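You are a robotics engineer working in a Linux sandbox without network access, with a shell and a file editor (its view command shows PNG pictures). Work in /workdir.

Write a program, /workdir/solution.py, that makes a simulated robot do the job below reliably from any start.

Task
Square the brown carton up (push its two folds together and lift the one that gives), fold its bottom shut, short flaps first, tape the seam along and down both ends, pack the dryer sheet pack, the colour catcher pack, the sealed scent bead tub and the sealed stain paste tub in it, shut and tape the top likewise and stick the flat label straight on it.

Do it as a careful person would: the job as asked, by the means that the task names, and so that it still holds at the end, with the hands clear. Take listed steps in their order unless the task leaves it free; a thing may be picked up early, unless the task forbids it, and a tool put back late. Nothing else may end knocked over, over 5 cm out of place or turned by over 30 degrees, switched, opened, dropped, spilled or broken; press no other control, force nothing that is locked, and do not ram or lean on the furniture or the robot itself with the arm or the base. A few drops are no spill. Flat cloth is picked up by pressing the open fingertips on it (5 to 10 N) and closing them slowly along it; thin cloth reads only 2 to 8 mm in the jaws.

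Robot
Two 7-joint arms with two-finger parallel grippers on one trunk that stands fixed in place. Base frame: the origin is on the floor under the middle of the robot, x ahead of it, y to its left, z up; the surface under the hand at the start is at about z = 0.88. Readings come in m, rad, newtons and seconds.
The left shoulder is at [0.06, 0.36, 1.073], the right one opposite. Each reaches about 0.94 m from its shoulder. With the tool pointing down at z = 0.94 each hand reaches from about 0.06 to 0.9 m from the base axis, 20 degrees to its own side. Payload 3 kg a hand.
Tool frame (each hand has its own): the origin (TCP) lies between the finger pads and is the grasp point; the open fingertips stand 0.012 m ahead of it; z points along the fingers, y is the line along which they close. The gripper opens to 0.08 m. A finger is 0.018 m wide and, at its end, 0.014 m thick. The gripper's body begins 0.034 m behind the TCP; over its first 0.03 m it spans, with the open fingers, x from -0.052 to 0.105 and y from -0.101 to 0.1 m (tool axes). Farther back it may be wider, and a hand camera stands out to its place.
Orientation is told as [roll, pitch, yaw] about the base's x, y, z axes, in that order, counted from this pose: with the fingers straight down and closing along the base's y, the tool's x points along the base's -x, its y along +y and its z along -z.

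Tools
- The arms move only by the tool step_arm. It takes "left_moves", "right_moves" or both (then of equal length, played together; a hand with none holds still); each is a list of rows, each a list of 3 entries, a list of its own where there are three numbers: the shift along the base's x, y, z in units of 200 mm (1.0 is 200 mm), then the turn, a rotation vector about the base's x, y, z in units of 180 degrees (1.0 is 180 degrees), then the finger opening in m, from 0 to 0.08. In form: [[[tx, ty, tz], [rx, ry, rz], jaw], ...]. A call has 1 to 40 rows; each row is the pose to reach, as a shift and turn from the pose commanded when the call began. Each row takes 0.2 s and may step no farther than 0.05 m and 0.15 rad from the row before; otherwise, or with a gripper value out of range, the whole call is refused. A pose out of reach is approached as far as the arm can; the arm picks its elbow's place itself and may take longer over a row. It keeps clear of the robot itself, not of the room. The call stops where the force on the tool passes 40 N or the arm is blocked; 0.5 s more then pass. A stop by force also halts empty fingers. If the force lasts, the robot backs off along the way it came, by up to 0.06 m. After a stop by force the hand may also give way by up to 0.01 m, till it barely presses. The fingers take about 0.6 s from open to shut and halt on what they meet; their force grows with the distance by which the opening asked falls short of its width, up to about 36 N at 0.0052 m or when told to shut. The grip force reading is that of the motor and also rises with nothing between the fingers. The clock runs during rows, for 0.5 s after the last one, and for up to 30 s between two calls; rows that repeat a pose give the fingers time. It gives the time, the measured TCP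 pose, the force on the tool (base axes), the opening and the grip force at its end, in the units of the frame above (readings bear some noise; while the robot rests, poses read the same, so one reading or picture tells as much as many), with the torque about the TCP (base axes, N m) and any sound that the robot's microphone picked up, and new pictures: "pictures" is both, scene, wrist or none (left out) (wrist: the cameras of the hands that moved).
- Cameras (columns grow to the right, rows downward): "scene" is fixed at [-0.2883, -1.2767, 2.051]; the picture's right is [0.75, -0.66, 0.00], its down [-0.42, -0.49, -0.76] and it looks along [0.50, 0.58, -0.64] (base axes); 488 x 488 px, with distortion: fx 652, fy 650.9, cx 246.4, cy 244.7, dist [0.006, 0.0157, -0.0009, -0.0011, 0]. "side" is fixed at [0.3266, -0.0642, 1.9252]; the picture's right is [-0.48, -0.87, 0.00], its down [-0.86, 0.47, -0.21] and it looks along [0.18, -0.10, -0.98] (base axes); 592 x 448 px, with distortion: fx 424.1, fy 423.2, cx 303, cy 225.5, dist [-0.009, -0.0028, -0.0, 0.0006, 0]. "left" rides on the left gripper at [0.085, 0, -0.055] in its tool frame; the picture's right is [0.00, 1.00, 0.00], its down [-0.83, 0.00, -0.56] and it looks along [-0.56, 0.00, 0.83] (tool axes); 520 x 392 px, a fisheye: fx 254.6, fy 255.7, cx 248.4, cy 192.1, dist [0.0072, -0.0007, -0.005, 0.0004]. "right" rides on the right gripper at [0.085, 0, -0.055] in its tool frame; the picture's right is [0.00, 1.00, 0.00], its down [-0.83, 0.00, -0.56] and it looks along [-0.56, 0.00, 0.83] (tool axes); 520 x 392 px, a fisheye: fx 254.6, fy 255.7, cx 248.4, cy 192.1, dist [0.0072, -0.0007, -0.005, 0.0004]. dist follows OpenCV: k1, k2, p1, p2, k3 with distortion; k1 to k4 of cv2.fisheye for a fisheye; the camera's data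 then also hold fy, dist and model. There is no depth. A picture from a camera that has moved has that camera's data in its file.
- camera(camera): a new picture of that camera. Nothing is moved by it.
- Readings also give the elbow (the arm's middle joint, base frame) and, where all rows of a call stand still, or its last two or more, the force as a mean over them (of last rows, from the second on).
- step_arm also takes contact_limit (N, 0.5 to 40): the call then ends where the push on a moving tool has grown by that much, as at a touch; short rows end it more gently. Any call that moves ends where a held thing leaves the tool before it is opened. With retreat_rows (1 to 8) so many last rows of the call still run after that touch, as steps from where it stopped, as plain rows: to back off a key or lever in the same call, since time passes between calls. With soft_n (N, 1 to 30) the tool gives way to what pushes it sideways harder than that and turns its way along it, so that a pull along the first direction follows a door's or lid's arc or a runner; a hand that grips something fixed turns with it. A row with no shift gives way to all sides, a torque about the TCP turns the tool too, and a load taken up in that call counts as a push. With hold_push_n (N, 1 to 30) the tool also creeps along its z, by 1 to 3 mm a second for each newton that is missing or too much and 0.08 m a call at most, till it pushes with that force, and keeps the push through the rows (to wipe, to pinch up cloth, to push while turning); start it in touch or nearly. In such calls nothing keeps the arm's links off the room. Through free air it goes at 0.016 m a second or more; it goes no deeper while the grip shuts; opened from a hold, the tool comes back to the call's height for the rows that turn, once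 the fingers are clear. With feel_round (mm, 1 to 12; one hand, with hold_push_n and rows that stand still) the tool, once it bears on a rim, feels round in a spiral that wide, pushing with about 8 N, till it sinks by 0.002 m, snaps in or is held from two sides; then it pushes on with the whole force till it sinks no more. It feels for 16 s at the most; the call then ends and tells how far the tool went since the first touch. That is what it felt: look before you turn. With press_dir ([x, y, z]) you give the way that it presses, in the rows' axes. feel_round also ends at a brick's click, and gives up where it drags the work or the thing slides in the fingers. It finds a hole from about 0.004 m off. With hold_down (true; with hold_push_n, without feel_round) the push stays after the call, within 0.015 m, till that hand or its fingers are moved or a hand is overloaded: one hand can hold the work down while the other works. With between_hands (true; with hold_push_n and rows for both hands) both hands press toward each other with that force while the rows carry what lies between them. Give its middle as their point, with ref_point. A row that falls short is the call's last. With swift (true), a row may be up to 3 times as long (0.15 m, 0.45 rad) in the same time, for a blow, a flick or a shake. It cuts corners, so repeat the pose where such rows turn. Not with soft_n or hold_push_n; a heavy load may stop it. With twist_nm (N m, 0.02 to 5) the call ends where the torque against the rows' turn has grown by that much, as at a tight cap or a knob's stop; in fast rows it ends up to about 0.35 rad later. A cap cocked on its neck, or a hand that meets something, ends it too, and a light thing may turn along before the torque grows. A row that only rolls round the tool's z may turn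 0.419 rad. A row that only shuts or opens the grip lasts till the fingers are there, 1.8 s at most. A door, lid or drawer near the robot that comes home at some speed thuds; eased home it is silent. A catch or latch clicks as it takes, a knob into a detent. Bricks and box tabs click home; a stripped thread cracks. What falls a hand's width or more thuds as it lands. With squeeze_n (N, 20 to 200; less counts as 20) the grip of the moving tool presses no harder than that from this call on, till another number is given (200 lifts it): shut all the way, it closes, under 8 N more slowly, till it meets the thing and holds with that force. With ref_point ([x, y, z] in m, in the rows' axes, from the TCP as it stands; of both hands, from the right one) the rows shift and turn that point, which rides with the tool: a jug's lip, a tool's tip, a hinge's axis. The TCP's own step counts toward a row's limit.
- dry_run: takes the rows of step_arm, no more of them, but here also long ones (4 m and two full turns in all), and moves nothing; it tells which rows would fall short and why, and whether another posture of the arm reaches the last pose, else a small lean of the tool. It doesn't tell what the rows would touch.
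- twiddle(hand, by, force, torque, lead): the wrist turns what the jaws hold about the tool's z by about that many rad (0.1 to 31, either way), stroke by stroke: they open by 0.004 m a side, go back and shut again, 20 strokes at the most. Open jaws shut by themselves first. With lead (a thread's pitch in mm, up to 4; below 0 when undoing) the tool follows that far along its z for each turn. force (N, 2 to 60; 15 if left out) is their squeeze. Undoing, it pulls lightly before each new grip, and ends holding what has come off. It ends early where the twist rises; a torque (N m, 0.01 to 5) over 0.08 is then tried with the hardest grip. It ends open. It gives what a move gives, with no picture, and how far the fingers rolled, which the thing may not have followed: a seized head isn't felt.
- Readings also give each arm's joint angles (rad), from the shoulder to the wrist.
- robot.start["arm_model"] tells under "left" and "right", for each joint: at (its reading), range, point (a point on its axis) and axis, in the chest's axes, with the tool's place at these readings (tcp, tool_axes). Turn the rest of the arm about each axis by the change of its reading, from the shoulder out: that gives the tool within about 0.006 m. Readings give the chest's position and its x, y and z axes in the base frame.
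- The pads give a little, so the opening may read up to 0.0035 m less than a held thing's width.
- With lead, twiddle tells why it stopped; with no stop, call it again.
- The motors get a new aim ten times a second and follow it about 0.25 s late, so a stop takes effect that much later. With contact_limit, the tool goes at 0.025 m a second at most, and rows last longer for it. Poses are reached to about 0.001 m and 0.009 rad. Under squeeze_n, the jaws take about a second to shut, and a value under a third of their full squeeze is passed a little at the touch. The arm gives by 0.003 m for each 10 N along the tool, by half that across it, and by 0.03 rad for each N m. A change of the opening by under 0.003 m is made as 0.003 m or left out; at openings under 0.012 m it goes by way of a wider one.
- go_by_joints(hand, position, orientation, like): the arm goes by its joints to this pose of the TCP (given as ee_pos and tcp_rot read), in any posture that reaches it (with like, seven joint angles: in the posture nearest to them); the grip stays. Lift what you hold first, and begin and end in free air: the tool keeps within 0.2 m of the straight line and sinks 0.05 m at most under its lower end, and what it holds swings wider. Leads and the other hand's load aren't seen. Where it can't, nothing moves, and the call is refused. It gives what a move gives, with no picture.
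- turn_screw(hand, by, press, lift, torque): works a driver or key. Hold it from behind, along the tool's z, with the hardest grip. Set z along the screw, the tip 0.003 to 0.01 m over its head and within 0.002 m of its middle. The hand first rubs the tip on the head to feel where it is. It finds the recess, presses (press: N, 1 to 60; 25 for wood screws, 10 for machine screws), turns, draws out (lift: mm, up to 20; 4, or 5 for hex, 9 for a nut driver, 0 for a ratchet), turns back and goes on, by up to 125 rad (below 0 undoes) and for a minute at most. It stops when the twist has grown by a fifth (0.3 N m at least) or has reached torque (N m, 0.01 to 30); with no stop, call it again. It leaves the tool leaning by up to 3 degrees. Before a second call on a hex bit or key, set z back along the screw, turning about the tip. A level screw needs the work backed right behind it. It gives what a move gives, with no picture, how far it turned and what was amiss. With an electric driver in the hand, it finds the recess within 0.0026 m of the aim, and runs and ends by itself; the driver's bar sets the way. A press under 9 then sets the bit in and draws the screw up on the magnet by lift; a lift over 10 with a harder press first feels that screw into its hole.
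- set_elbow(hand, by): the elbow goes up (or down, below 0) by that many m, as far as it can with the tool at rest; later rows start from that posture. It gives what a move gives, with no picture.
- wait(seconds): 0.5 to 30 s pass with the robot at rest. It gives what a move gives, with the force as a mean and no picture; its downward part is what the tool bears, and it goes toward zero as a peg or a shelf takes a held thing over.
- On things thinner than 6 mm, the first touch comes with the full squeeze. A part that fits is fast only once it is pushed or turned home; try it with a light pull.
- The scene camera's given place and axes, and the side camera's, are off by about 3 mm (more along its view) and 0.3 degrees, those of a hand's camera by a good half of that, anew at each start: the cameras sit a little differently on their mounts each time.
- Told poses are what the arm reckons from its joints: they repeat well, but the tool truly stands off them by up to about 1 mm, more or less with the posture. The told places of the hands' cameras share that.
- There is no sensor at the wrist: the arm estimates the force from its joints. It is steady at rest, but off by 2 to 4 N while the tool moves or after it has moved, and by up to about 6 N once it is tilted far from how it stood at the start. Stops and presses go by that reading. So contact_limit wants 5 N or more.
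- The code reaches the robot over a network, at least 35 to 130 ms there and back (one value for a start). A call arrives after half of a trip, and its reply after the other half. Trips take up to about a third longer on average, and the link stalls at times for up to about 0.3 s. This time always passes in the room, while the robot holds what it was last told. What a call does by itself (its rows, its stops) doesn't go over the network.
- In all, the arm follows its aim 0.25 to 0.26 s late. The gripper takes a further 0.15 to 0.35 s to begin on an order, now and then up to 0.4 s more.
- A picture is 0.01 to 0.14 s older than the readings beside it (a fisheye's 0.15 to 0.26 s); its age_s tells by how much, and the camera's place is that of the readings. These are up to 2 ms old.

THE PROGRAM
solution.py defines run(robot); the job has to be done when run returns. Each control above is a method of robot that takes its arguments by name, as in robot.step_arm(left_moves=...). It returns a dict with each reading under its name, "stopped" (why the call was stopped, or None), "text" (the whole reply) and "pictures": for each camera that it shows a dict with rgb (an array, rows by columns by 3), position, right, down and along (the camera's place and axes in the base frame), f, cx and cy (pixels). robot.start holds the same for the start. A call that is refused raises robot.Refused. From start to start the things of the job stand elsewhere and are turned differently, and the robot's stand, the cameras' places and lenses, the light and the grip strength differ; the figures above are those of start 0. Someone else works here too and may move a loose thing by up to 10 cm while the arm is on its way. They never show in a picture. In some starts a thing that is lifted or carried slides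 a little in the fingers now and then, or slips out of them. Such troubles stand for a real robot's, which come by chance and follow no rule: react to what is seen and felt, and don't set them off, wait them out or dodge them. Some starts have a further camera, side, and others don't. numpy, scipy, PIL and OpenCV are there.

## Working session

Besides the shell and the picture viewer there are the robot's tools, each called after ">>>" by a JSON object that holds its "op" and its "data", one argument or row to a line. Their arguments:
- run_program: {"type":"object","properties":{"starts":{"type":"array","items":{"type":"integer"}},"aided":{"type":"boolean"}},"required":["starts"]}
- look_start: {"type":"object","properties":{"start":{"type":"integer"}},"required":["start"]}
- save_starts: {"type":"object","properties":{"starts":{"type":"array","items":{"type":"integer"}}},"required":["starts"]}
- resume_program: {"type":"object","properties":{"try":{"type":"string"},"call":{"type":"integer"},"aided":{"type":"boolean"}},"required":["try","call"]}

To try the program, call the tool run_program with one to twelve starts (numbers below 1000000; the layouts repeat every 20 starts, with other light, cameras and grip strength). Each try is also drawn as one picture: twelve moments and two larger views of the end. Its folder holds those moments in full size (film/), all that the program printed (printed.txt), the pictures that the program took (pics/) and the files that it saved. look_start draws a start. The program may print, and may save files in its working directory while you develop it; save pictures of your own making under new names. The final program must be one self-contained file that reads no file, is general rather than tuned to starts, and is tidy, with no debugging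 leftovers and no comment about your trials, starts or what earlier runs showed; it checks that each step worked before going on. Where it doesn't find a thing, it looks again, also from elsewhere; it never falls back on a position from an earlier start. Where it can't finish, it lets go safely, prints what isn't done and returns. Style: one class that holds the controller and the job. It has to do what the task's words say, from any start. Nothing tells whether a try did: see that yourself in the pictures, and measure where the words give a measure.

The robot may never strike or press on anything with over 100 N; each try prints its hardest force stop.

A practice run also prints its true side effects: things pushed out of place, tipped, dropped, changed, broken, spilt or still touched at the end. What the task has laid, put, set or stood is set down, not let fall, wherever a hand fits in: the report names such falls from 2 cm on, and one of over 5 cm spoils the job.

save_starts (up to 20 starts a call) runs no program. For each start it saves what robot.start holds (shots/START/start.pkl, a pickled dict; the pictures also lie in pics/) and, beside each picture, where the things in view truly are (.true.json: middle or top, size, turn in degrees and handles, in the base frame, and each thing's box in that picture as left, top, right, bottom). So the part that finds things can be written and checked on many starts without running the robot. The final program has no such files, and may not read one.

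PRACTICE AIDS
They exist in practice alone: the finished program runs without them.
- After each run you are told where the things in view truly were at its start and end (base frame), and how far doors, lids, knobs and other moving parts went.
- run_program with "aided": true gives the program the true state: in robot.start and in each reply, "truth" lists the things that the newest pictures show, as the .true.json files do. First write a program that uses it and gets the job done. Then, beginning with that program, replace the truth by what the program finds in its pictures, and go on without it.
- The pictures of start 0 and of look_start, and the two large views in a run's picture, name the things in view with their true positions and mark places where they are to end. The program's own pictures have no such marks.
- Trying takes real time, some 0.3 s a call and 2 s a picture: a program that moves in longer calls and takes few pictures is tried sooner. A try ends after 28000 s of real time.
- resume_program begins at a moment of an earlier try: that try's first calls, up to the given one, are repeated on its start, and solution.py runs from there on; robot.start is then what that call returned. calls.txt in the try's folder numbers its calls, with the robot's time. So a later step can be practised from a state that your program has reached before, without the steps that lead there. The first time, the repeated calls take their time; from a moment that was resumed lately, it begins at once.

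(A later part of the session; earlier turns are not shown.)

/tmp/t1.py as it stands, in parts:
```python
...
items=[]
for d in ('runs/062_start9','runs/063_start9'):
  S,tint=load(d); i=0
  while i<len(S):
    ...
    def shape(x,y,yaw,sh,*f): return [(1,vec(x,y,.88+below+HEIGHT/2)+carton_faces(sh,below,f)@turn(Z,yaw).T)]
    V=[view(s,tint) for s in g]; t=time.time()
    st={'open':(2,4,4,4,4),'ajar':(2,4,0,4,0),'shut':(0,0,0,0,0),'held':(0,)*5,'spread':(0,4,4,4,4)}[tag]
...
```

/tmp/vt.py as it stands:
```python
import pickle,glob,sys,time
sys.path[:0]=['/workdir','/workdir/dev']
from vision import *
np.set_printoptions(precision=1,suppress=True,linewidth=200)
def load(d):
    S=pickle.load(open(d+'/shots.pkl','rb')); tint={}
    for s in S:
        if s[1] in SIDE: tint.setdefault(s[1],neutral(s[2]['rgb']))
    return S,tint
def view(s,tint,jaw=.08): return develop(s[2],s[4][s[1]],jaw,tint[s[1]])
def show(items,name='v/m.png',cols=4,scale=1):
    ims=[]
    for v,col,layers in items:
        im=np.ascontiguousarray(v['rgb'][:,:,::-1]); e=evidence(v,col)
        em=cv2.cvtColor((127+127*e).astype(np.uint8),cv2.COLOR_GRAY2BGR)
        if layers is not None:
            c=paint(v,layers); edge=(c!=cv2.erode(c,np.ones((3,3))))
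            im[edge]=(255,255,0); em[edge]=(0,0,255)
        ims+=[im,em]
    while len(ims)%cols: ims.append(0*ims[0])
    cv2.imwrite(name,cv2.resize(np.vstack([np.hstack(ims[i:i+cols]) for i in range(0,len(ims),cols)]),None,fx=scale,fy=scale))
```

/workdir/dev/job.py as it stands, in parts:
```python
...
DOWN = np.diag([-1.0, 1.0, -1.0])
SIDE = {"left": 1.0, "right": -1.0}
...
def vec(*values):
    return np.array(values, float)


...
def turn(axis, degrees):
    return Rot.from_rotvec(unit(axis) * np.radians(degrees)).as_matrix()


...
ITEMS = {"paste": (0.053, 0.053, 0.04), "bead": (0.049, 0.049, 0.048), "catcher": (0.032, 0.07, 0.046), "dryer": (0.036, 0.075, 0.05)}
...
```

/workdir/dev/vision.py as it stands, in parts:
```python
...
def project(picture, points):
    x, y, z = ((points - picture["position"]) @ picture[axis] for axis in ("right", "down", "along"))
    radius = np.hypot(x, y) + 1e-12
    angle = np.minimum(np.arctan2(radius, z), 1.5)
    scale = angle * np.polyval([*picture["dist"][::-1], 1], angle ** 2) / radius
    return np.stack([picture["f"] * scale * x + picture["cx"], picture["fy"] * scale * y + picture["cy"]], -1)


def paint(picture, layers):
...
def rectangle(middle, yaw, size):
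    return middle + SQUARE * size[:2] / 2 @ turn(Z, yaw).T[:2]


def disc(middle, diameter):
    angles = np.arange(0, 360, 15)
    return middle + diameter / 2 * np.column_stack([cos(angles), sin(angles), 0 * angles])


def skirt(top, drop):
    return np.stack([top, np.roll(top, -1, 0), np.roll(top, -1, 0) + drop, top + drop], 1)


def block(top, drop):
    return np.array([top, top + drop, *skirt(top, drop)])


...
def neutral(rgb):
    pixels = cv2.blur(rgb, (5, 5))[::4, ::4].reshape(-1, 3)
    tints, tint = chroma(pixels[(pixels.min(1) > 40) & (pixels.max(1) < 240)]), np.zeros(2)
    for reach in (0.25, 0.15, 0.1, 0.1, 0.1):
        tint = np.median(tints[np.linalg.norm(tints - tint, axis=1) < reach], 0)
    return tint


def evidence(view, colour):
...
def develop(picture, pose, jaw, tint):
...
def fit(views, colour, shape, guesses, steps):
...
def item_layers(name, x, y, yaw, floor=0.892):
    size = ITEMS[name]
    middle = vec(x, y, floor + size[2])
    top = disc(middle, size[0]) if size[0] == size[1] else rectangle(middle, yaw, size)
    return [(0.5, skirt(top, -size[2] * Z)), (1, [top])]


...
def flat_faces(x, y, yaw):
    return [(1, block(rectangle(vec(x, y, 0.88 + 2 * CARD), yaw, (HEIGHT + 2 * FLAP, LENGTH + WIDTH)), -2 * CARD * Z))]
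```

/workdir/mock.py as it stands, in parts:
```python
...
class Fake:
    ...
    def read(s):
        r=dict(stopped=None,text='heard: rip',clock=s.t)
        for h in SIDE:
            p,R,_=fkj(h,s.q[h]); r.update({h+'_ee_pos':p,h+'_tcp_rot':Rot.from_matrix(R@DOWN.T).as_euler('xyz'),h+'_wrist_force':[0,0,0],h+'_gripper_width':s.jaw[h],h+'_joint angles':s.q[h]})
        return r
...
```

View /workdir/v/m.png

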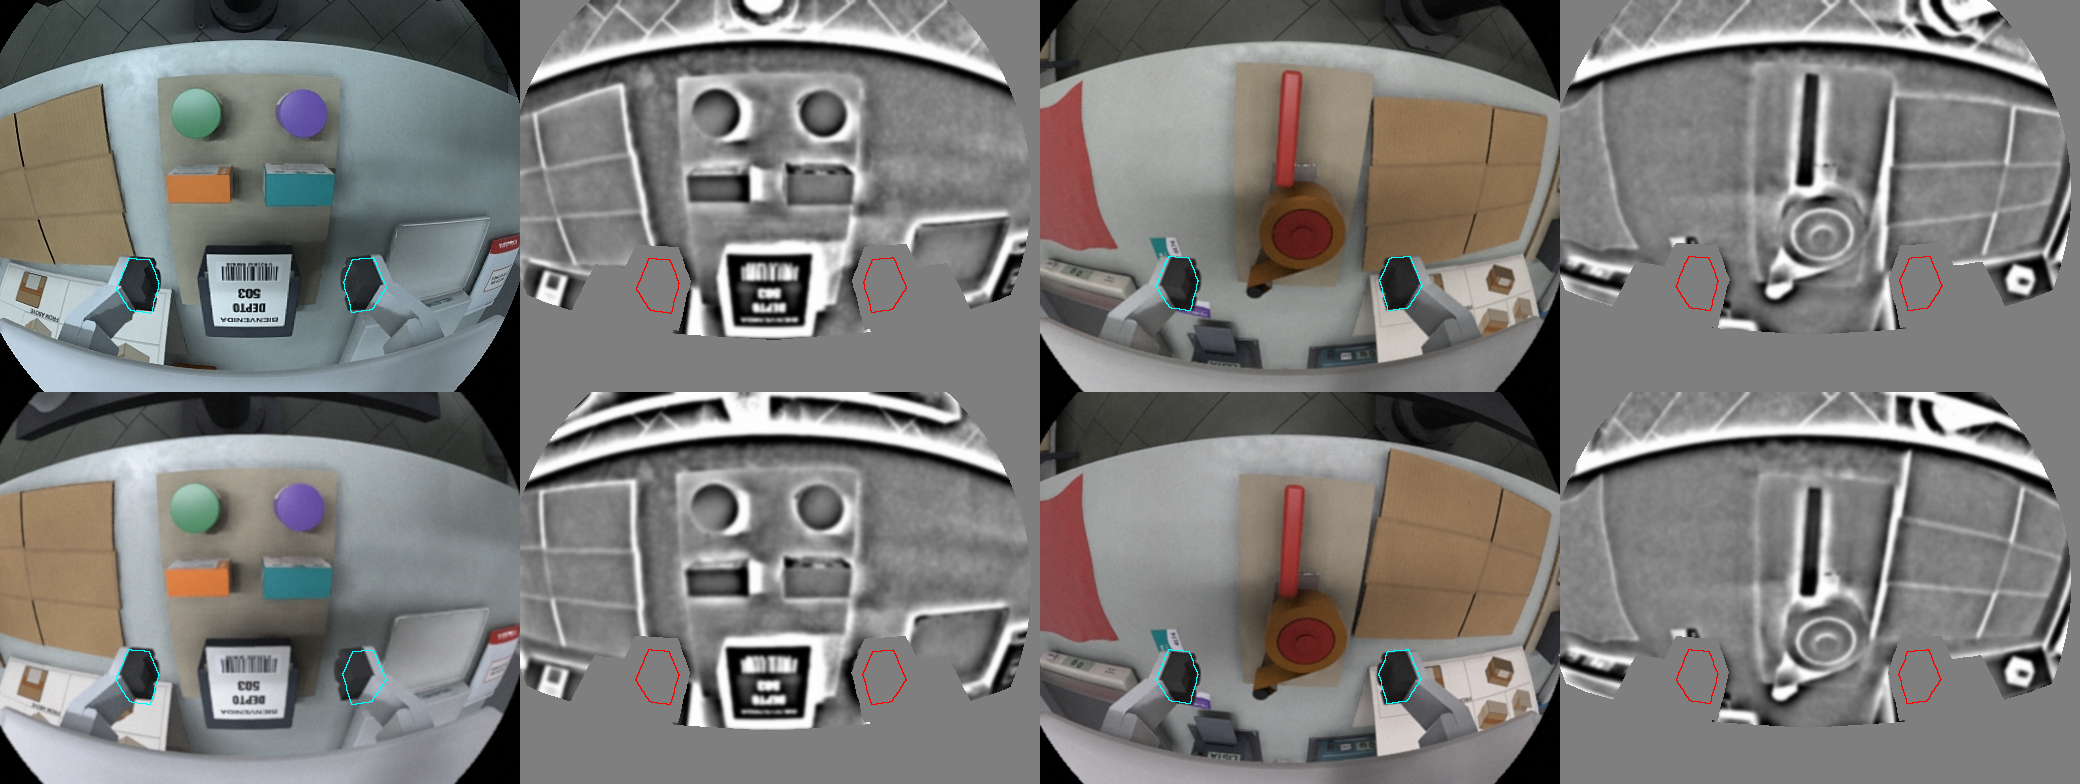

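```bash
cd /workdir; cat > /tmp/t3.py <<'E'
exec(open('/tmp/vt.py').read())
A=turn(Y,-55)
def pads(pose,dims):
    p,R=pose; hx,y0,y1,z0,z1=dims
    B=np.vstack([block(rectangle(vec(0,s*(y0+y1)/2,z1),0,(2*hx,y1-y0)),(z0-z1)*Z) for s in (1,-1)])
    return lambda *o:[(1,p+(B-A@o)@R.T)]
data=[]; TRUE={}
for d in sorted(glob.glob('runs/064*')):
    S,tint=load(d)
    for i in (2,3): data.append((d,i,dict(view(S[i],tint),clear=1),S[i][4][S[i][1]]))
    # truth-based calibration of the left camera
    M=[]
    for s in S:
        if s[0] in ITEMS:
            t=[t for k,t in s[3].items() if s[0] in k]
            if t and t[0]['tilt']<2:
                v=view(s,tint); t=t[0]; M.append((v,evidence(v,s[0]),item_layers(s[0],*t['centre'][:2],t['yaw']%180-90),s[4]['left'][1]))
    def sc(o):
        tot=0
        for v,e,L,R in M:
            w=dict(v,position=v['position']+R@A@o); c=paint(w,L); tot+=np.vdot(c,e)/np.sqrt(c.sum()+1)
        return tot
    o=np.zeros(3); top=sc(o)
    for st in (.002,.001,.0005,.00025):
        for rep in range(4):
            for m in np.vstack([np.eye(3),-np.eye(3),[[.7,0,1],[-.7,0,-1]]]):
                t=sc(o+st*m)
                if t>top: top=t; o=o+st*m
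    TRUE[d]=o
dims=np.array([.008,.0415,.0515,-.006,.010])
for it in range(2):
    O=[];D=[]
    for d,i,v,pose in data:
        r,q=fit([v],'dark',pads(pose,dims),[(0,0,0)],(.002,.002,.004)); O.append(r)
        if i==2: D.append(r-TRUE[d])
        if it==1: print(d,i,1000*r,'%.2f'%q,1000*TRUE[d] if i==2 else '')
    O=np.array(O); print('mean',1000*O.mean(0),'sd',1000*O.std(0),'diff',1000*np.mean(D,0),1000*np.std(D,0)); O-=np.mean(D,0)
    E=[evidence(v,'dark') for d,i,v,pose in data]
    def sc(dims): return sum(np.vdot(paint(v,pads(pose,dims)(*o)),e) for (d,i,v,pose),o,e in zip(data,O,E))
    top=sc(dims)
    for st in (.001,.0005,.00025):
        for rep in range(3):
            for m in np.vstack([np.eye(5),-np.eye(5)]):
                t=sc(dims+st*m)
                if t>top: top=t; dims=dims+st*m
    print('dims',1000*dims)
E
python3 /tmp/t3.py
```

```text
mean [-1.   0.6 -3.9] sd [1.2 1.3 1.9] diff [ 2.   0.1 -0.1] [0.4 0.4 0.4]
dims [ 8.2 41.  50.5 -8.5  7.8]
runs/064_start0 2 [-3.3  0.4 -2.6] 0.66 [-2.9  0.8 -2.5]
runs/064_start0 3 [-2.1 -0.6 -2.3] 0.68 
runs/064_start1 2 [-3.9  2.1 -6.5] 0.66 [-3.7  1.2 -7.2]
runs/064_start1 3 [-1.6  0.  -3. ] 0.68 
runs/064_start10 2 [-1.1  1.7 -0.9] 0.67 [-0.9  1.5 -1.2]
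runs/064_start10 3 [-4.2 -0.9 -5.5] 0.69 
runs/064_start12 2 [-3.7  2.8 -6.2] 0.67 [-3.8  3.  -6.5]
runs/064_start12 3 [-2.6 -1.4 -1.9] 0.68 
runs/064_start13 2 [-3.8  0.2 -6.5] 0.67 [-3.   0.2 -6.2]
runs/064_start13 3 [-4.5 -1.1 -2.9] 0.69 
runs/064_start2 2 [-3.3  0.2 -4.2] 0.66 [-2.7  0.8 -3.5]
runs/064_start2 3 [-1.4 -0.5 -4.2] 0.68 
runs/064_start3 2 [-0.5  0.9 -2. ] 0.67 [-0.5  0.5 -2.3]
runs/064_start3 3 [-2.9  1.4 -2.5] 0.67 
runs/064_start4 2 [-4.6  2.5 -3.8] 0.66 [-4.5  2.3 -3.5]
runs/064_start4 3 [-3.1  0.7 -5.4] 0.66 
runs/064_start5 2 [-3.1  2.8 -3.9] 0.65 [-4.1  2.5 -4.5]
runs/064_start5 3 [-1.9 -0.9 -2.8] 0.68 
runs/064_start6 2 [-3.9  1.1 -7.5] 0.67 [-4.8  0.8 -7.2]
runs/064_start6 3 [-3.8 -0.5 -5.5] 0.67 
runs/064_start7 2 [-3.   2.7 -4.9] 0.67 [-3.4  3.  -4.8]
runs/064_start7 3 [-3.  -0.2 -1.6] 0.66 
runs/064_start8 2 [-2.4  0.5 -1. ] 0.68 [-2.7  0.2 -1.2]
runs/064_start8 3 [-1.2  0.2 -2.1] 0.67 
mean [-2.9  0.6 -3.7] sd [1.1 1.3 1.9] diff [0.  0.1 0.1] [0.5 0.4 0.4]
dims [ 8.2 41.  50.5 -8.5  7.8]
```

```bash
cd /workdir; python3 - <<'E'
import pickle
S=pickle.load(open('runs/064_start3/shots.pkl','rb'))
T={}
for s in S[:5]: T.update(s[3])
for k,t in T.items(): print({a:b for a,b in t.items() if a not in('box','boxes')})
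E
```

```text
{'name': 'dryer sheet pack', 'centre': [0.584, 0.227, 0.917], 'size': [0.075, 0.036, 0.05], 'yaw': -90.0, 'tilt': 0, 'foot_top_z': [0.892, 0.942]}
{'name': 'brown carton inside', 'top': [0.541, -0.128, 0.976], 'size': [0.198, 0.173], 'yaw': -94.0}
{'name': 'colour catcher pack', 'centre': [0.583, 0.117, 0.915], 'size': [0.07, 0.032, 0.046], 'yaw': -90.0, 'tilt': 0, 'foot_top_z': [0.892, 0.938]}
{'name': 'sealed scent bead tub', 'centre': [0.504, 0.227, 0.916], 'size': [0.049, 0.049, 0.048], 'yaw': -90.0, 'tilt': 0, 'foot_top_z': [0.892, 0.94]}
{'name': 'sealed stain paste tub', 'centre': [0.503, 0.117, 0.912], 'size': [0.053, 0.053, 0.04], 'yaw': -90.0, 'tilt': 0, 'foot_top_z': [0.892, 0.932]}
{'name': 'flat label', 'centre': [0.703, 0.171, 0.967], 'size': [0.091, 0.114, 0.0], 'yaw': -90.0, 'tilt': 0, 'foot_top_z': [0.966, 0.968]}
{'name': 'red tape gun', 'centre': [0.601, -0.538, 0.921], 'size': [0.307, 0.125, 0.058], 'yaw': 10.0, 'tilt': 0, 'foot_top_z': [0.892, 0.95], 'handles': [[0.512, -0.571, 0.921]]}
{'name': 'brown carton back wall', 'centre': [0.569, -0.315, 0.892], 'moves': 'turns', 'axis': [-1.0, 0.06, 0.0], 'pivot': [0.563, -0.42, 0.89], 'now': 178.0, 'shut_open': [90.0, 0.0]}
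{'name': 'supplies work board', 'centre': [0.628, 0.171, 0.886], 'size': [0.22, 0.34, 0.012], 'yaw': -90.0, 'tilt': 0, 'foot_top_z': [0.88, 0.892]}
{'name': 'brown carton back bottom flap', 'centre': [0.477, -0.309, 0.892], 'handles': [[0.436, -0.341, 0.892]], 'moves': 'turns', 'axis': [-0.06, -1.0, 0.0], 'pivot': [0.524, -0.312, 0.892], 'now': 0.0, 'shut_open': [90.0, 0.0]}
{'name': 'tape gun work board', 'centre': [0.607, -0.538, 0.886], 'size': [0.17, 0.34, 0.012], 'yaw': -80.0, 'tilt': 0, 'foot_top_z': [0.88, 0.892]}
{'name': 'label feeder', 'centre': [0.729, 0.171, 0.929], 'size': [0.12, 0.118, 0.075], 'yaw': -90.0, 'tilt': 0, 'foot_top_z': [0.892, 0.967]}
{'name': 'brown carton back top flap', 'centre': [0.662, -0.321, 0.892], 'handles': [[0.7, -0.323, 0.892]], 'moves': 'turns', 'axis': [0.06, 1.0, 0.0], 'pivot': [0.615, -0.318, 0.892], 'now': 0.0, 'shut_open': [90.0, 0.0]}
{'name': 'brown carton left bottom flap', 'centre': [0.493, -0.112, 0.889], 'handles': [[0.453, -0.14, 0.89]], 'moves': 'turns', 'axis': [-0.06, -1.0, 0.03], 'pivot': [0.54, -0.115, 0.889], 'now': 0.0, 'shut_open': [90.0, 0.0]}
{'name': 'brown carton left wall', 'centre': [0.582, -0.118, 0.889], 'moves': 'turns', 'axis': [-1.0, 0.06, 0.0], 'pivot': [0.576, -0.21, 0.89], 'now': 2.0, 'shut_open': [90.0, 0.0]}
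{'name': 'brown carton front bottom flap', 'centre': [0.488, -0.125, 0.882], 'handles': [[0.452, -0.088, 0.882]], 'moves': 'turns', 'axis': [0.06, 1.0, 0.0], 'pivot': [0.535, -0.127, 0.882], 'now': 0.0, 'shut_open': [90.0, 0.0]}
{'name': 'brown carton', 'centre': [0.581, -0.13, 0.882], 'size': [0.21, 0.091, 0.004], 'yaw': -94.0, 'tilt': 0, 'foot_top_z': [0.88, 0.884]}
{'name': 'brown carton right wall', 'centre': [0.569, -0.328, 0.885], 'moves': 'turns', 'axis': [-1.0, 0.06, 0.0], 'pivot': [0.574, -0.235, 0.883], 'now': 2.0, 'shut_open': [90.0, 0.0]}
{'name': 'brown carton right bottom flap', 'centre': [0.48, -0.322, 0.885], 'handles': [[0.443, -0.29, 0.884]], 'moves': 'turns', 'axis': [0.06, 1.0, -0.03], 'pivot': [0.527, -0.325, 0.885], 'now': -0.0, 'shut_open': [90.0, 0.0]}
{'name': 'wash card', 'centre': [0.73, -0.73, 0.881], 'size': [0.085, 0.054, 0.001], 'yaw': -175.0, 'tilt': 0, 'foot_top_z': [0.88, 0.881]}
{'name': 'brown carton right top flap', 'centre': [0.657, -0.333, 0.885], 'handles': [[0.696, -0.335, 0.885]], 'moves': 'turns', 'axis': [-0.06, -1.0, 0.03], 'pivot': [0.61, -0.33, 0.885], 'now': -0.0, 'shut_open': [90.0, 0.0]}
```

```bash
cd /workdir; cat > /tmp/t4.py <<'E'
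exec(open('/tmp/vt.py').read())
print(cv2.__version__)
rng=np.random.default_rng(0); R=[]
for k in range(200):
    c=np.zeros((200,200),np.float32); m=100+rng.random(2); P=rectangle(vec(*m,0),rng.random()*90,(60,60))[:,:2]
    cv2.fillPoly(c,[np.round(16*P).astype(np.int32)],1,shift=4); yy,xx=np.nonzero(c); R.append([np.sqrt(c.sum())-60,xx.mean()-m[0],yy.mean()-m[1]])
print(100*np.mean(R,0))
A=turn(Y,-55); ims=[]
S,tint=load('runs/064_start2'); o=A@vec(-3.3,.2,-4.2)/1000
for i in (8,10,20,22,28):
    s=S[i]; t=[t for k,t in s[3].items() if s[0] in k][0]; L=item_layers(s[0],*t['centre'][:2],t['yaw']%180-90)
    pic=s[2]; c=project(pic,vec(*t['centre'])); h=90 if i in(10,22,28) else 45; k=540//(2*h); u0,v0=(c-h).astype(int)+[0,h//4]
    im=cv2.resize(np.ascontiguousarray(pic['rgb'][v0:v0+2*h,u0:u0+2*h,::-1]),None,fx=k,fy=k,interpolation=cv2.INTER_CUBIC)
    for off,col in ((0*o,(255,255,0)),(o,(0,0,255))):
        f=L[1][1][0]; f=np.concatenate([f[j]+np.linspace(0,1,8)[:,None]*(f[(j+1)%len(f)]-f[j]) for j in range(len(f))])
        uv=(project(dict(pic,position=pic['position']+s[4]['left'][1]@off),f)-[u0,v0]+.5)*k-.5
        cv2.polylines(im,[np.round(uv).astype(np.int32)],True,col,1)
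    ims.append(im)
    p,Rr=s[4]['left']; print(1000*Rr.T@(pic['position']-p))
ims.append(0*im)
cv2.imwrite('v/m.png',np.vstack([np.hstack(ims[:3]),np.hstack(ims[3:])]))
E
python3 /tmp/t4.py
```

```text
4.12.0
[91.5  3.1 -0.2]
[ 84.4  -1.1 -54.5]
[ 84.5  -0.8 -54.3]
[ 84.2  -0.8 -54.6]
[ 84.2  -0.7 -54.4]
[ 84.7  -0.7 -54.1]
```

View /workdir/v/m.png

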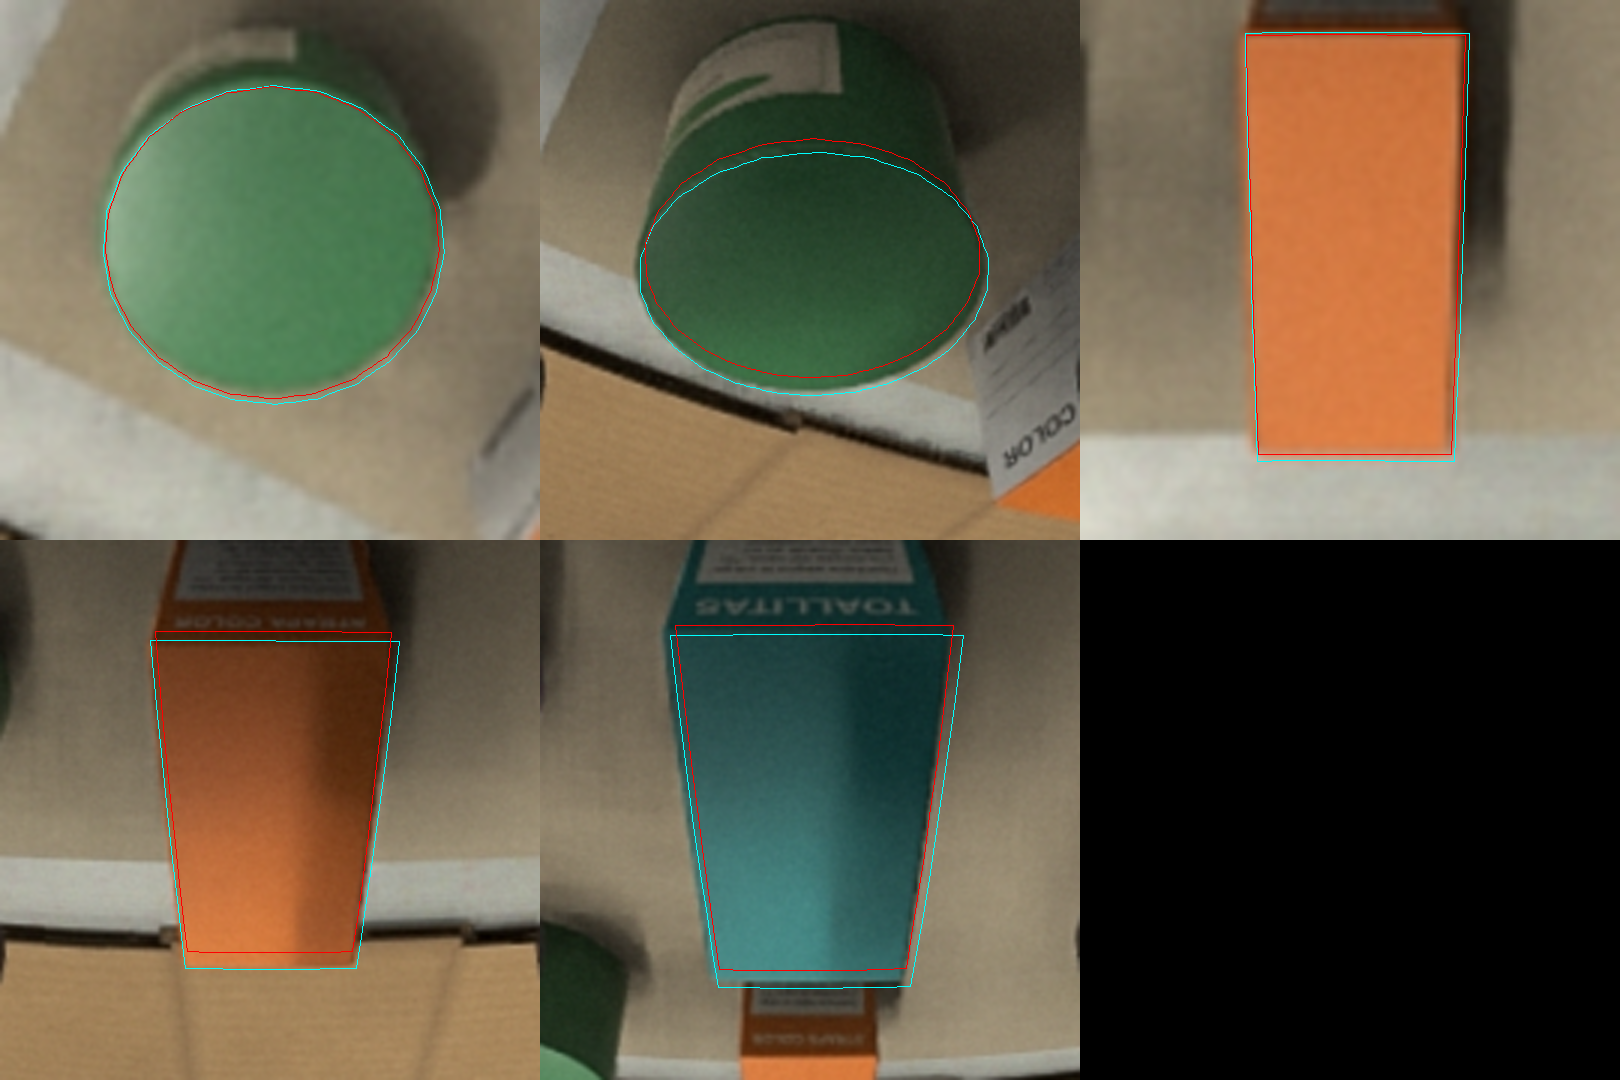

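```bash
cd /workdir; cat >> /tmp/vt.py <<'E'
A=turn(Y,-55)
DIMS=np.array([.008,.0415,.051,-.004,.012])
def pads(pose,dims=DIMS):
    p,R=pose; hx,y0,y1,z0,z1=dims[:5]
    B=np.vstack([block(rectangle(vec(dims[5] if len(dims)>5 else 0,s*(y0+y1)/2,z1),0,(2*hx,y1-y0)),(z0-z1)*Z) for s in (1,-1)])
    return lambda *o:[(1,p+(B-A@o)@R.T)]
def calib(s,tint): return A@fit([dict(view(s,tint),clear=1)],'dark',pads(s[4][s[1]]),[(0,0,0)],(.002,.002,.004))[0]
def cview(s,tint,off,jaw=.08):
    p,R=s[4][s[1]]; return develop(dict(s[2],position=s[2]['position']+R@off[s[1]]),(p,R),jaw,tint[s[1]])
E
cat > /tmp/t3.py <<'E'
exec(open('/tmp/vt.py').read())
data=[]
for d in sorted(glob.glob('runs/064*')):
    S,tint=load(d)
    for i in (2,3): data.append((d,i,dict(view(S[i],tint),clear=1),S[i][4][S[i][1]]))
n=len(data)
for k in range(20):
    st=pickle.load(open(f'shots/{k}/start.pkl','rb'))
    for h in SIDE:
        pose=(vec(*st[h+'_ee_pos']),Rot.from_euler('xyz',st[h+'_tcp_rot']).as_matrix()@DOWN)
        data.append((k,h,dict(develop(st['pictures'][h],pose,.08,0),clear=1),pose))
dims=np.r_[DIMS,0]
for it in range(2):
    O=[]
    for d,i,v,pose in data:
        r,q=fit([v],'dark',pads(pose,dims),[(0,0,0)],(.002,.002,.004)); O.append(r)
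        if it==1: print(d,i,1000*r,'%.2f'%q,100*neutral(v['rgb']),end='\n' if i in(3,'right') else '   ')
    O=np.array(O); print('mean',1000*O[:n].mean(0),1000*O[n:].mean(0),'sd',1000*O.std(0)); O-=O.mean(0)
    E=[evidence(v,'dark') for d,i,v,pose in data]
    def sc(dims): return sum(np.vdot(paint(v,pads(pose,dims)(*o)),e) for (d,i,v,pose),o,e in zip(data,O,E))
    top=sc(dims)
    for st in (.001,.0005,.00025):
        for rep in range(3):
            for m in np.vstack([np.eye(6),-np.eye(6)]):
                t=sc(dims+st*m)
                if t>top: top=t; dims=dims+st*m
    print('dims',1000*dims)
E
python3 /tmp/t3.py
```

```text
mean [ 0.7  0.5 -2.2] [ 1.   0.4 -2.1] sd [1.2 1.2 2.1]
dims [ 8.  40.  49.7 -5.2 11.   0. ]
runs/064_start0 2 [-0.5  0.4  1. ] 0.65 [-12.3  -2.8]   runs/064_start0 3 [ 0.6 -0.5  1.2] 0.66 [-1.8  2.3]
runs/064_start1 2 [-1.1  2.  -2.6] 0.64 [-3.8 -2.2]   runs/064_start1 3 [ 1.1 -0.2  0.8] 0.66 [-0.6  0. ]
runs/064_start10 2 [1.5 1.8 3. ] 0.65 [-1.7  3. ]   runs/064_start10 3 [-1.6 -0.8 -1.4] 0.67 [-8.3 -2. ]
runs/064_start12 2 [-1.1  2.6 -2.4] 0.65 [-4.6  0.6]   runs/064_start12 3 [ 0.1 -1.4  2.1] 0.66 [-1.6  1.8]
runs/064_start13 2 [-1.1  0.4 -2.6] 0.66 [-3.6 -1.3]   runs/064_start13 3 [-1.8 -1.1  1.2] 0.66 [-9.3 -6.4]
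runs/064_start2 2 [-0.6  0.2  0. ] 0.64 [0.  6.9]   runs/064_start2 3 [ 1.4 -0.6  0. ] 0.66 [0.  7.6]
runs/064_start3 2 [2.1 0.8 1.9] 0.65 [7.2 6.8]   runs/064_start3 3 [-0.1  1.1  1.2] 0.65 [-3.9  5.1]
runs/064_start4 2 [-2.   2.7  0. ] 0.64 [-3.4  0. ]   runs/064_start4 3 [-0.6  0.6 -1.5] 0.64 [-2.9  0.5]
runs/064_start5 2 [-0.4  2.5 -0.1] 0.64 [-2.8  1.6]   runs/064_start5 3 [ 0.8 -0.9  0.6] 0.67 [-6.4  0. ]
runs/064_start6 2 [-1.4  1.1 -4. ] 0.65 [-3.3  5.4]   runs/064_start6 3 [-1.2 -0.4 -1.5] 0.65 [-1.1  5.8]
runs/064_start7 2 [-0.4  2.6 -1.5] 0.66 [-1.3  4.7]   runs/064_start7 3 [-0.4 -0.3  1.6] 0.65 [0.  5.1]
runs/064_start8 2 [0.6 0.2 3. ] 0.65 [-1.7  5.2]   runs/064_start8 3 [1.4 0.2 1.2] 0.65 [-1.3  5.2]
0 left [-0.2  0.2  1. ] 0.56 [-12.5  -2.8]   0 right [ 0.4 -0.5  1.1] 0.58 [-1.4  2.6]
1 left [-0.9  1.8 -2.6] 0.50 [-2.5 -2.5]   1 right [1.2 0.1 0. ] 0.58 [3.6 0.8]
2 left [-0.6 -0.1 -0.5] 0.57 [0.  6.6]   2 right [ 0.8 -0.8  0. ] 0.62 [1.6 7.6]
3 left [2.7 0.4 1.7] 0.55 [7.4 6.5]   3 right [-0.5  0.8  0.6] 0.63 [-3.9  5. ]
4 left [-1.9  2.8  0.4] 0.60 [-2.3  0. ]   4 right [ 0.   0.9 -1.2] 0.59 [-0.5  0.6]
5 left [-0.4  1.9 -0.8] 0.58 [-1.9  1.1]   5 right [ 1.1 -0.9  0.9] 0.58 [-5.7  0. ]
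6 left [-1.6  0.9 -3.6] 0.57 [-2.5  5. ]   6 right [-1.1 -0.5 -1.4] 0.59 [1.7 6.2]
7 left [-0.8  2.8 -1. ] 0.54 [-1.3  4.5]   7 right [ 0.1 -0.2  1.6] 0.58 [2.7 5.7]
8 left [0.5 0.5 3.5] 0.56 [-1.3  4.8]   8 right [1.1 0.6 1.5] 0.60 [-0.4  5. ]
9 left [ 0.8  2.  -4.2] 0.59 [3.7 8.1]   9 right [ 0.9 -0.3  2.5] 0.60 [2.  8.8]
10 left [1.7 1.5 2.5] 0.55 [-1.   2.6]   10 right [-1.2 -0.8 -1.5] 0.62 [-7. -2.]
11 left [ 1.1  1.4 -1. ] 0.58 [-3.4  1.2]   11 right [2.7 0.5 5. ] 0.59 [-2.5 -1.1]
12 left [-0.9  2.5 -2.8] 0.56 [-4.2  0. ]   12 right [ 0.3 -1.8  2.3] 0.63 [1.4 2. ]
13 left [-1.  -0.2 -2.5] 0.53 [-2.7 -1.7]   13 right [-1.5 -1.1  1.2] 0.58 [-8.  -6.5]
14 left [ 0.  -0.5  0.1] 0.56 [1.2 6.5]   14 right [-1.4 -0.8  0. ] 0.58 [4.6 7.4]
15 left [-0.1  0.1 -5.1] 0.59 [-1.1  1.2]   15 right [1.5 0.1 4. ] 0.61 [1.2 4.1]
16 left [-0.5 -0.4 -1.4] 0.61 [-3.4 -1.9]   16 right [0.5 0.8 0.4] 0.59 [-5.3 -0.7]
17 left [1.6 1.  1. ] 0.53 [-7.  -0.8]   17 right [0.6 0.8 0. ] 0.53 [-7.  -4.3]
18 left [2.  0.1 2.1] 0.61 [0.  1.7]   18 right [0.2 0.5 3.3] 0.61 [ 0.  -1.2]
19 left [ 1.2  0.8 -0.1] 0.58 [-1.2  1. ]   19 right [-1.8  0.  -2. ] 0.60 [4.5 5.1]
mean [-0.2  0.5  0.1] [0.2 0.4 0.1] sd [1.2 1.1 2.1]
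dims [ 8.  40.  49.7 -5.2 11.   0. ]
```

```bash
cd /workdir; sed -i 's/^DIMS=.*/DIMS=np.array([.008,.04,.0497,-.0052,.011])/' /tmp/vt.py; cat >> /tmp/vt.py <<'E'
def startcal(k):
    st=pickle.load(open(f'shots/{k}/start.pkl','rb')); tint={};off={}
    for h in SIDE:
        pose=(vec(*st[h+'_ee_pos']),Rot.from_euler('xyz',st[h+'_tcp_rot']).as_matrix()@DOWN)
        tint[h]=neutral(st['pictures'][h]['rgb']); off[h]=calib((0,h,st['pictures'][h],0,{h:pose}),tint)
    return tint,off
E
sed -i 's/S,tint=load(d); i=0/S,tint=load(d); i=0; tint,off=startcal(9)/; s/V=\[view(s,tint) for/V=[cview(s,tint,off) for/' /tmp/t1.py; python3 /tmp/t1.py | cut -c1-130
cat > /tmp/t5.py <<'E'
exec(open('/tmp/vt.py').read())
R={}; items=[]
def gun(x,y,yaw):
    G=turn(Z,yaw); o=vec(x,y,.921)-G@vec(-.17,.045,0)
    return [(1,block(rectangle(o+G@vec(-.234,.034,.012),yaw,(.12,.022)),-.024*Z)),(0,skirt(disc(o+G@vec(-.104,.059,.025),.108),-.05*Z)),(1,[disc(o+G@vec(-.104,.059,.026),.076)])]
def label(x,y,yaw): return [(1,[rectangle(vec(x,y,.967),yaw,(.114,.091))]),(0,[rectangle(vec(x,y,.967),yaw,(.094,.071))])]
for d in sorted(glob.glob('runs/064*')):
    k=int(d.split('start')[1]); S,_=load(d); tint,off=startcal(k); T={}
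    for s in S[:4]: T.update(s[3])
    if 'brown carton' in T:
        b=T['brown carton']; c=vec(*b['centre'])+turn(Z,b['yaw'])@X*(.1975-.105); yaw=b['yaw']+90
        V=[cview(s,tint,off) for s in S[:2]]
        r,q=fit(V,'card',flat_faces,[(c[0]+.05,c[1]-.05,0)],(.016,.016,4)); R.setdefault('flat',[]).append([*(1000*(r[:2]-c[:2])),r[2]-yaw,10*q])
        if k==6: items.append((V[1],'card',flat_faces(*r)))
    cnt={}
    for s in S:
        cnt[s[0]]=n=cnt.get(s[0],-1)+1
        if s[0] in ITEMS:
            t=[t for k,t in s[3].items() if s[0] in k]
            if not t or t[0]['tilt']>2: continue
            c=t[0]['centre']; yaw=t[0]['yaw']%180-90; f=ITEMS[s[0]][0]!=ITEMS[s[0]][1]; sh=lambda *a:item_layers(s[0],*a); col=s[0]
            if not f: yaw=0
        elif s[0]=='gun':
            t=s[3]['red tape gun']; yaw=t['yaw']; c=t['centre']+turn(Z,yaw)@vec(-.17+.1405,.045-.0515,0); sh=gun; f=1; col='red'
        elif s[0]=='supplies':
            c=s[3]['flat label']['centre']; yaw=0; sh=label; f=1; col='light'
        else: continue
        v=cview(s,tint,off); r,q=fit([v],col,sh,[(c[0]+.004,c[1]-.003,yaw+3*f)],(.004,.004,4*f))
        R.setdefault(s[0]+str(n),[]).append([*(1000*(r[:2]-c[:2])),r[2]-yaw,10*q])
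        if k==6 and (s[0],n) in (('gun',0),('gun',1),('supplies',0),('paste',0),('catcher',3)): items.append((v,col,sh(*r)))
for k,v in R.items(): v=np.array(v); print(k,len(v),'mean',v.mean(0),'sd',v.std(0),'min',v.min(0),'max',v.max(0))
show(items)
E
python3 /tmp/t5.py
```

```text
24 open 0.74 [1. 0.] 0.5 [-0.4  0.5 41.  -0.8  4.2] 1.0s lbf=0 rbf=-0 lw=90 rw=90 bbf=0 fbf=0 ltf=0 rtf=-0
31 ajar 0.72 [-1.   0.8] -0.4 [ 0.9 48.4 80.  46.2 80. ] 0.5s rw=90 lw=90 rbf=87 lbf=88 bbf=49 fbf=46 rtf=-0 ltf=0
33 ajar 0.69 [2. 0.] 0.0 [ 1.5 52.2 80.  50.5 80. ] 0.4s lbf=88 bbf=51 lw=90 fbf=51 rbf=88 rw=90 bw=90 ltf=0
37 held 0.72 [1. 1.] 0.0 [ 0. 90. 90. 90. 90.] 0.2s lbf=90 bbf=90 fbf=90 lw=90 rbf=90 bw=90 rw=90 ltf=0
42 shut 0.71 [1.  0.8] 0.0 [ 0. 90. 90. 90. 90.] 0.3s lbf=90 lw=90 bbf=90 rbf=90 bw=90 fbf=90 rw=90 ltf=0
44 shut 0.72 [0.  1.3] 0.0 [ 0. 90. 90. 90. 90.] 0.2s rbf=90 rw=90 fbf=90 bbf=90 bw=90 lbf=90 lw=90 rtf=-0
48 held 0.70 [-1.   0.5] 1.0 [ 0. 90. 90. 90. 90.] 0.2s rbf=90 fbf=90 bbf=90 rw=90 lbf=90 bw=90 lw=90 rtf=-0
53 shut 0.72 [1.8 1.5] 1.5 [ 0. 90. 90. 90. 90.] 0.3s rbf=90 rw=90 fbf=90 bbf=90 bw=90 lbf=90 lw=90 rtf=-0
55 shut 0.67 [0. 2.] -0.5 [ 0. 90. 90. 90. 90.] 0.2s rw=90 lw=90 rbf=90 lbf=90 bbf=90 fbf=90 rtf=-0 ltf=0
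58 open 0.71 [2.  0.5] 0.0 [ 0.3  2.5 -1.2 -1.2  1.4] 0.5s rtf=-0 ltf=0 rw=90 lw=90 btf=1 ftf=-0
60 spread 0.68 [2. 3.] 0.0 [  0.    3.  -70.5  -1.6 -73.6] 0.4s rtf=-74 ltf=-74 rw=90 lw=90 btf=1 ftf=-0
82 spread 0.70 [3.  1.5] 0.2 [  0.    3.  -74.1  -2.  -71.1] 0.5s rtf=-74 ltf=-74 rw=90 lw=90 btf=1 ftf=-0
84 open 0.72 [2. 0.] -0.1 [ 0.5  2.5  0.8 -1.2  2.5] 0.6s rtf=2 ltf=0 rw=90 lw=90 btf=1 ftf=-0
91 ajar 0.71 [0. 2.] 1.0 [ 0.8 48.5 80.  45.8 80. ] 0.4s rtf=88 ltf=87 rw=90 lw=90 btf=49 ftf=46
93 ajar 0.76 [0.  2.5] 0.1 [ 2.4 52.2 80.  50.2 80. ] 0.5s btf=51 rtf=88 ftf=50 rw=90 ltf=88
97 held 0.78 [-0.8  1.8] 0.0 [ 0. 90. 90. 90. 90.] 0.2s rtf=90 btf=90 ftf=90 rw=90 ltf=90 bw=90 bbf=90 fbf=90
102 shut 0.77 [1.2 2.5] 0.8 [ 0. 90. 90. 90. 90.] 0.2s rtf=90 btf=90 rw=90 ltf=90 ftf=90
0 shut 0.77 [1.  2.3] 0.5 [ 0. 90. 90. 90. 90.] 0.2s ltf=90 ftf=90 lw=90 btf=90 rtf=90
4 held 0.79 [0.5 0.5] 0.4 [ 0. 90. 90. 90. 90.] 0.2s ltf=90 ftf=90 btf=90 lw=90 rtf=90 lbf=90 bw=90 fbf=90
9 shut 0.76 [1.8 1.3] 0.5 [ 0. 90. 90. 90. 90.] 0.2s ltf=90 ftf=90 lw=90 btf=90 rtf=90
11 shut 0.74 [0. 2.] -0.1 [ 0. 90. 90. 90. 90.] 0.2s ftf=90 btf=90 bw=90 ltf=90 rtf=90
15 shut 0.57 [0.5 0. ] 0.9 [ 0. 90. 90. 90. 90.] 0.2s ftf=90 ltf=90 btf=90 rtf=90 lw=90 rw=90 fbf=90 lbf=90 bw=90
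16 shut 0.65 [0. 1.] -0.5 [ 0. 90. 90. 90. 90.] 0.1s rtf=90 ftf=90 btf=90 rw=90 ltf=90 lw=90 bw=90 fbf=90 bbf=90
flat 12 mean [ 0.9 -2.   0.   6.6] sd [1.4 1.5 0.4 0.3] min [-2.  -4.  -0.8  6.1] max [3.5 1.  0.5 7. ]
supplies0 12 mean [-0.3 -0.  -0.1  5.4] sd [1.  0.5 0.5 0.1] min [-1.8 -0.9 -0.9  5.1] max [1.5 0.8 1.  5.6]
gun0 12 mean [0.9 0.4 0.6 7. ] sd [0.8 0.6 0.4 0.1] min [-0.4 -0.5  0.   6.8] max [2.6 1.2 1.1 7.2]
gun1 12 mean [0.4 3.4 1.9 5.6] sd [2.2 1.1 0.7 0.5] min [-4.   0.9  0.8  4.8] max [4.  5.  3.  6.6]
paste0 12 mean [-0.4  0.1  0.   7.4] sd [0.6 0.5 0.  0.2] min [-1.  -0.8  0.   7.1] max [0.6 1.1 0.  7.8]
paste1 12 mean [-1.1  1.   0.   7.9] sd [0.7 0.3 0.  0.1] min [-2.2  0.5  0.   7.8] max [-0.2  1.6  0.   8.1]
paste2 12 mean [-0.6  0.6  0.   6.3] sd [0.6 0.4 0.  0.1] min [-1.4 -0.4  0.   6.1] max [0.5 1.1 0.  6.4]
paste3 12 mean [-1.   1.1  0.   5.7] sd [0.6 0.8 0.  0.1] min [-2.2  0.1  0.   5.6] max [0.  2.9 0.  5.8]
bead0 12 mean [-1.5  0.6  0.   7.9] sd [0.6 0.4 0.  0.1] min [-2.6 -0.1  0.   7.8] max [-0.5  1.3  0.   8.1]
bead1 12 mean [-1.4  2.1  0.   7.4] sd [0.6 0.7 0.  0.1] min [-2.2  0.9  0.   7.3] max [-0.2  3.4  0.   7.4]
bead2 12 mean [-0.7  1.   0.   6.1] sd [0.5 0.6 0.  0. ] min [-1.4  0.3  0.   6.1] max [0.6 2.2 0.  6.2]
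bead3 12 mean [-0.8  1.1  0.   5.7] sd [0.6 0.7 0.  0. ] min [-1.6 -0.3  0.   5.6] max [0.4 2.5 0.  5.8]
catcher0 12 mean [-1.1  4.3  7.6  6.8] sd [1.2 1.2 2.3 0.4] min [-3.   1.9  3.4  6. ] max [ 0.6  6.8 11.1  7.4]
catcher1 12 mean [ 0.5  1.7 -1.2  7.4] sd [0.5 1.  0.5 0.1] min [-0.2 -0.3 -2.   7.2] max [ 1.5  3.  -0.2  7.6]
catcher2 12 mean [ 0.1  2.8 -0.4  6.7] sd [0.4 1.5 0.8 0.3] min [-0.5 -0.6 -1.5  6.1] max [1.  4.4 0.9 7.1]
catcher3 12 mean [ 3.3 -7.4  2.4  5.6] sd [11.1 30.   7.5  1.7] min [  -0.8 -107.    -1.     0. ] max [40.   3.1 27.   6.6]
dryer0 12 mean [-0.2  1.6 -1.2  7.8] sd [0.7 0.4 0.8 0.1] min [-1.5  1.  -1.9  7.7] max [1.  2.4 1.2 7.9]
dryer1 12 mean [-0.4  1.8 -0.5  7.6] sd [0.6 0.7 0.4 0.1] min [-1.2  0.5 -1.5  7.5] max [0.7 3.  0.  7.7]
dryer2 12 mean [0.1 2.2 0.2 6.4] sd [0.5 1.5 0.9 0.8] min [-1.   0.  -0.6  3.6] max [1.  6.  3.  6.9]
dryer3 12 mean [-0.2  2.8 -0.1  6. ] sd [0.6 1.7 0.5 0.5] min [-1.1  1.  -0.9  4.8] max [0.9 6.6 0.8 6.5]
```

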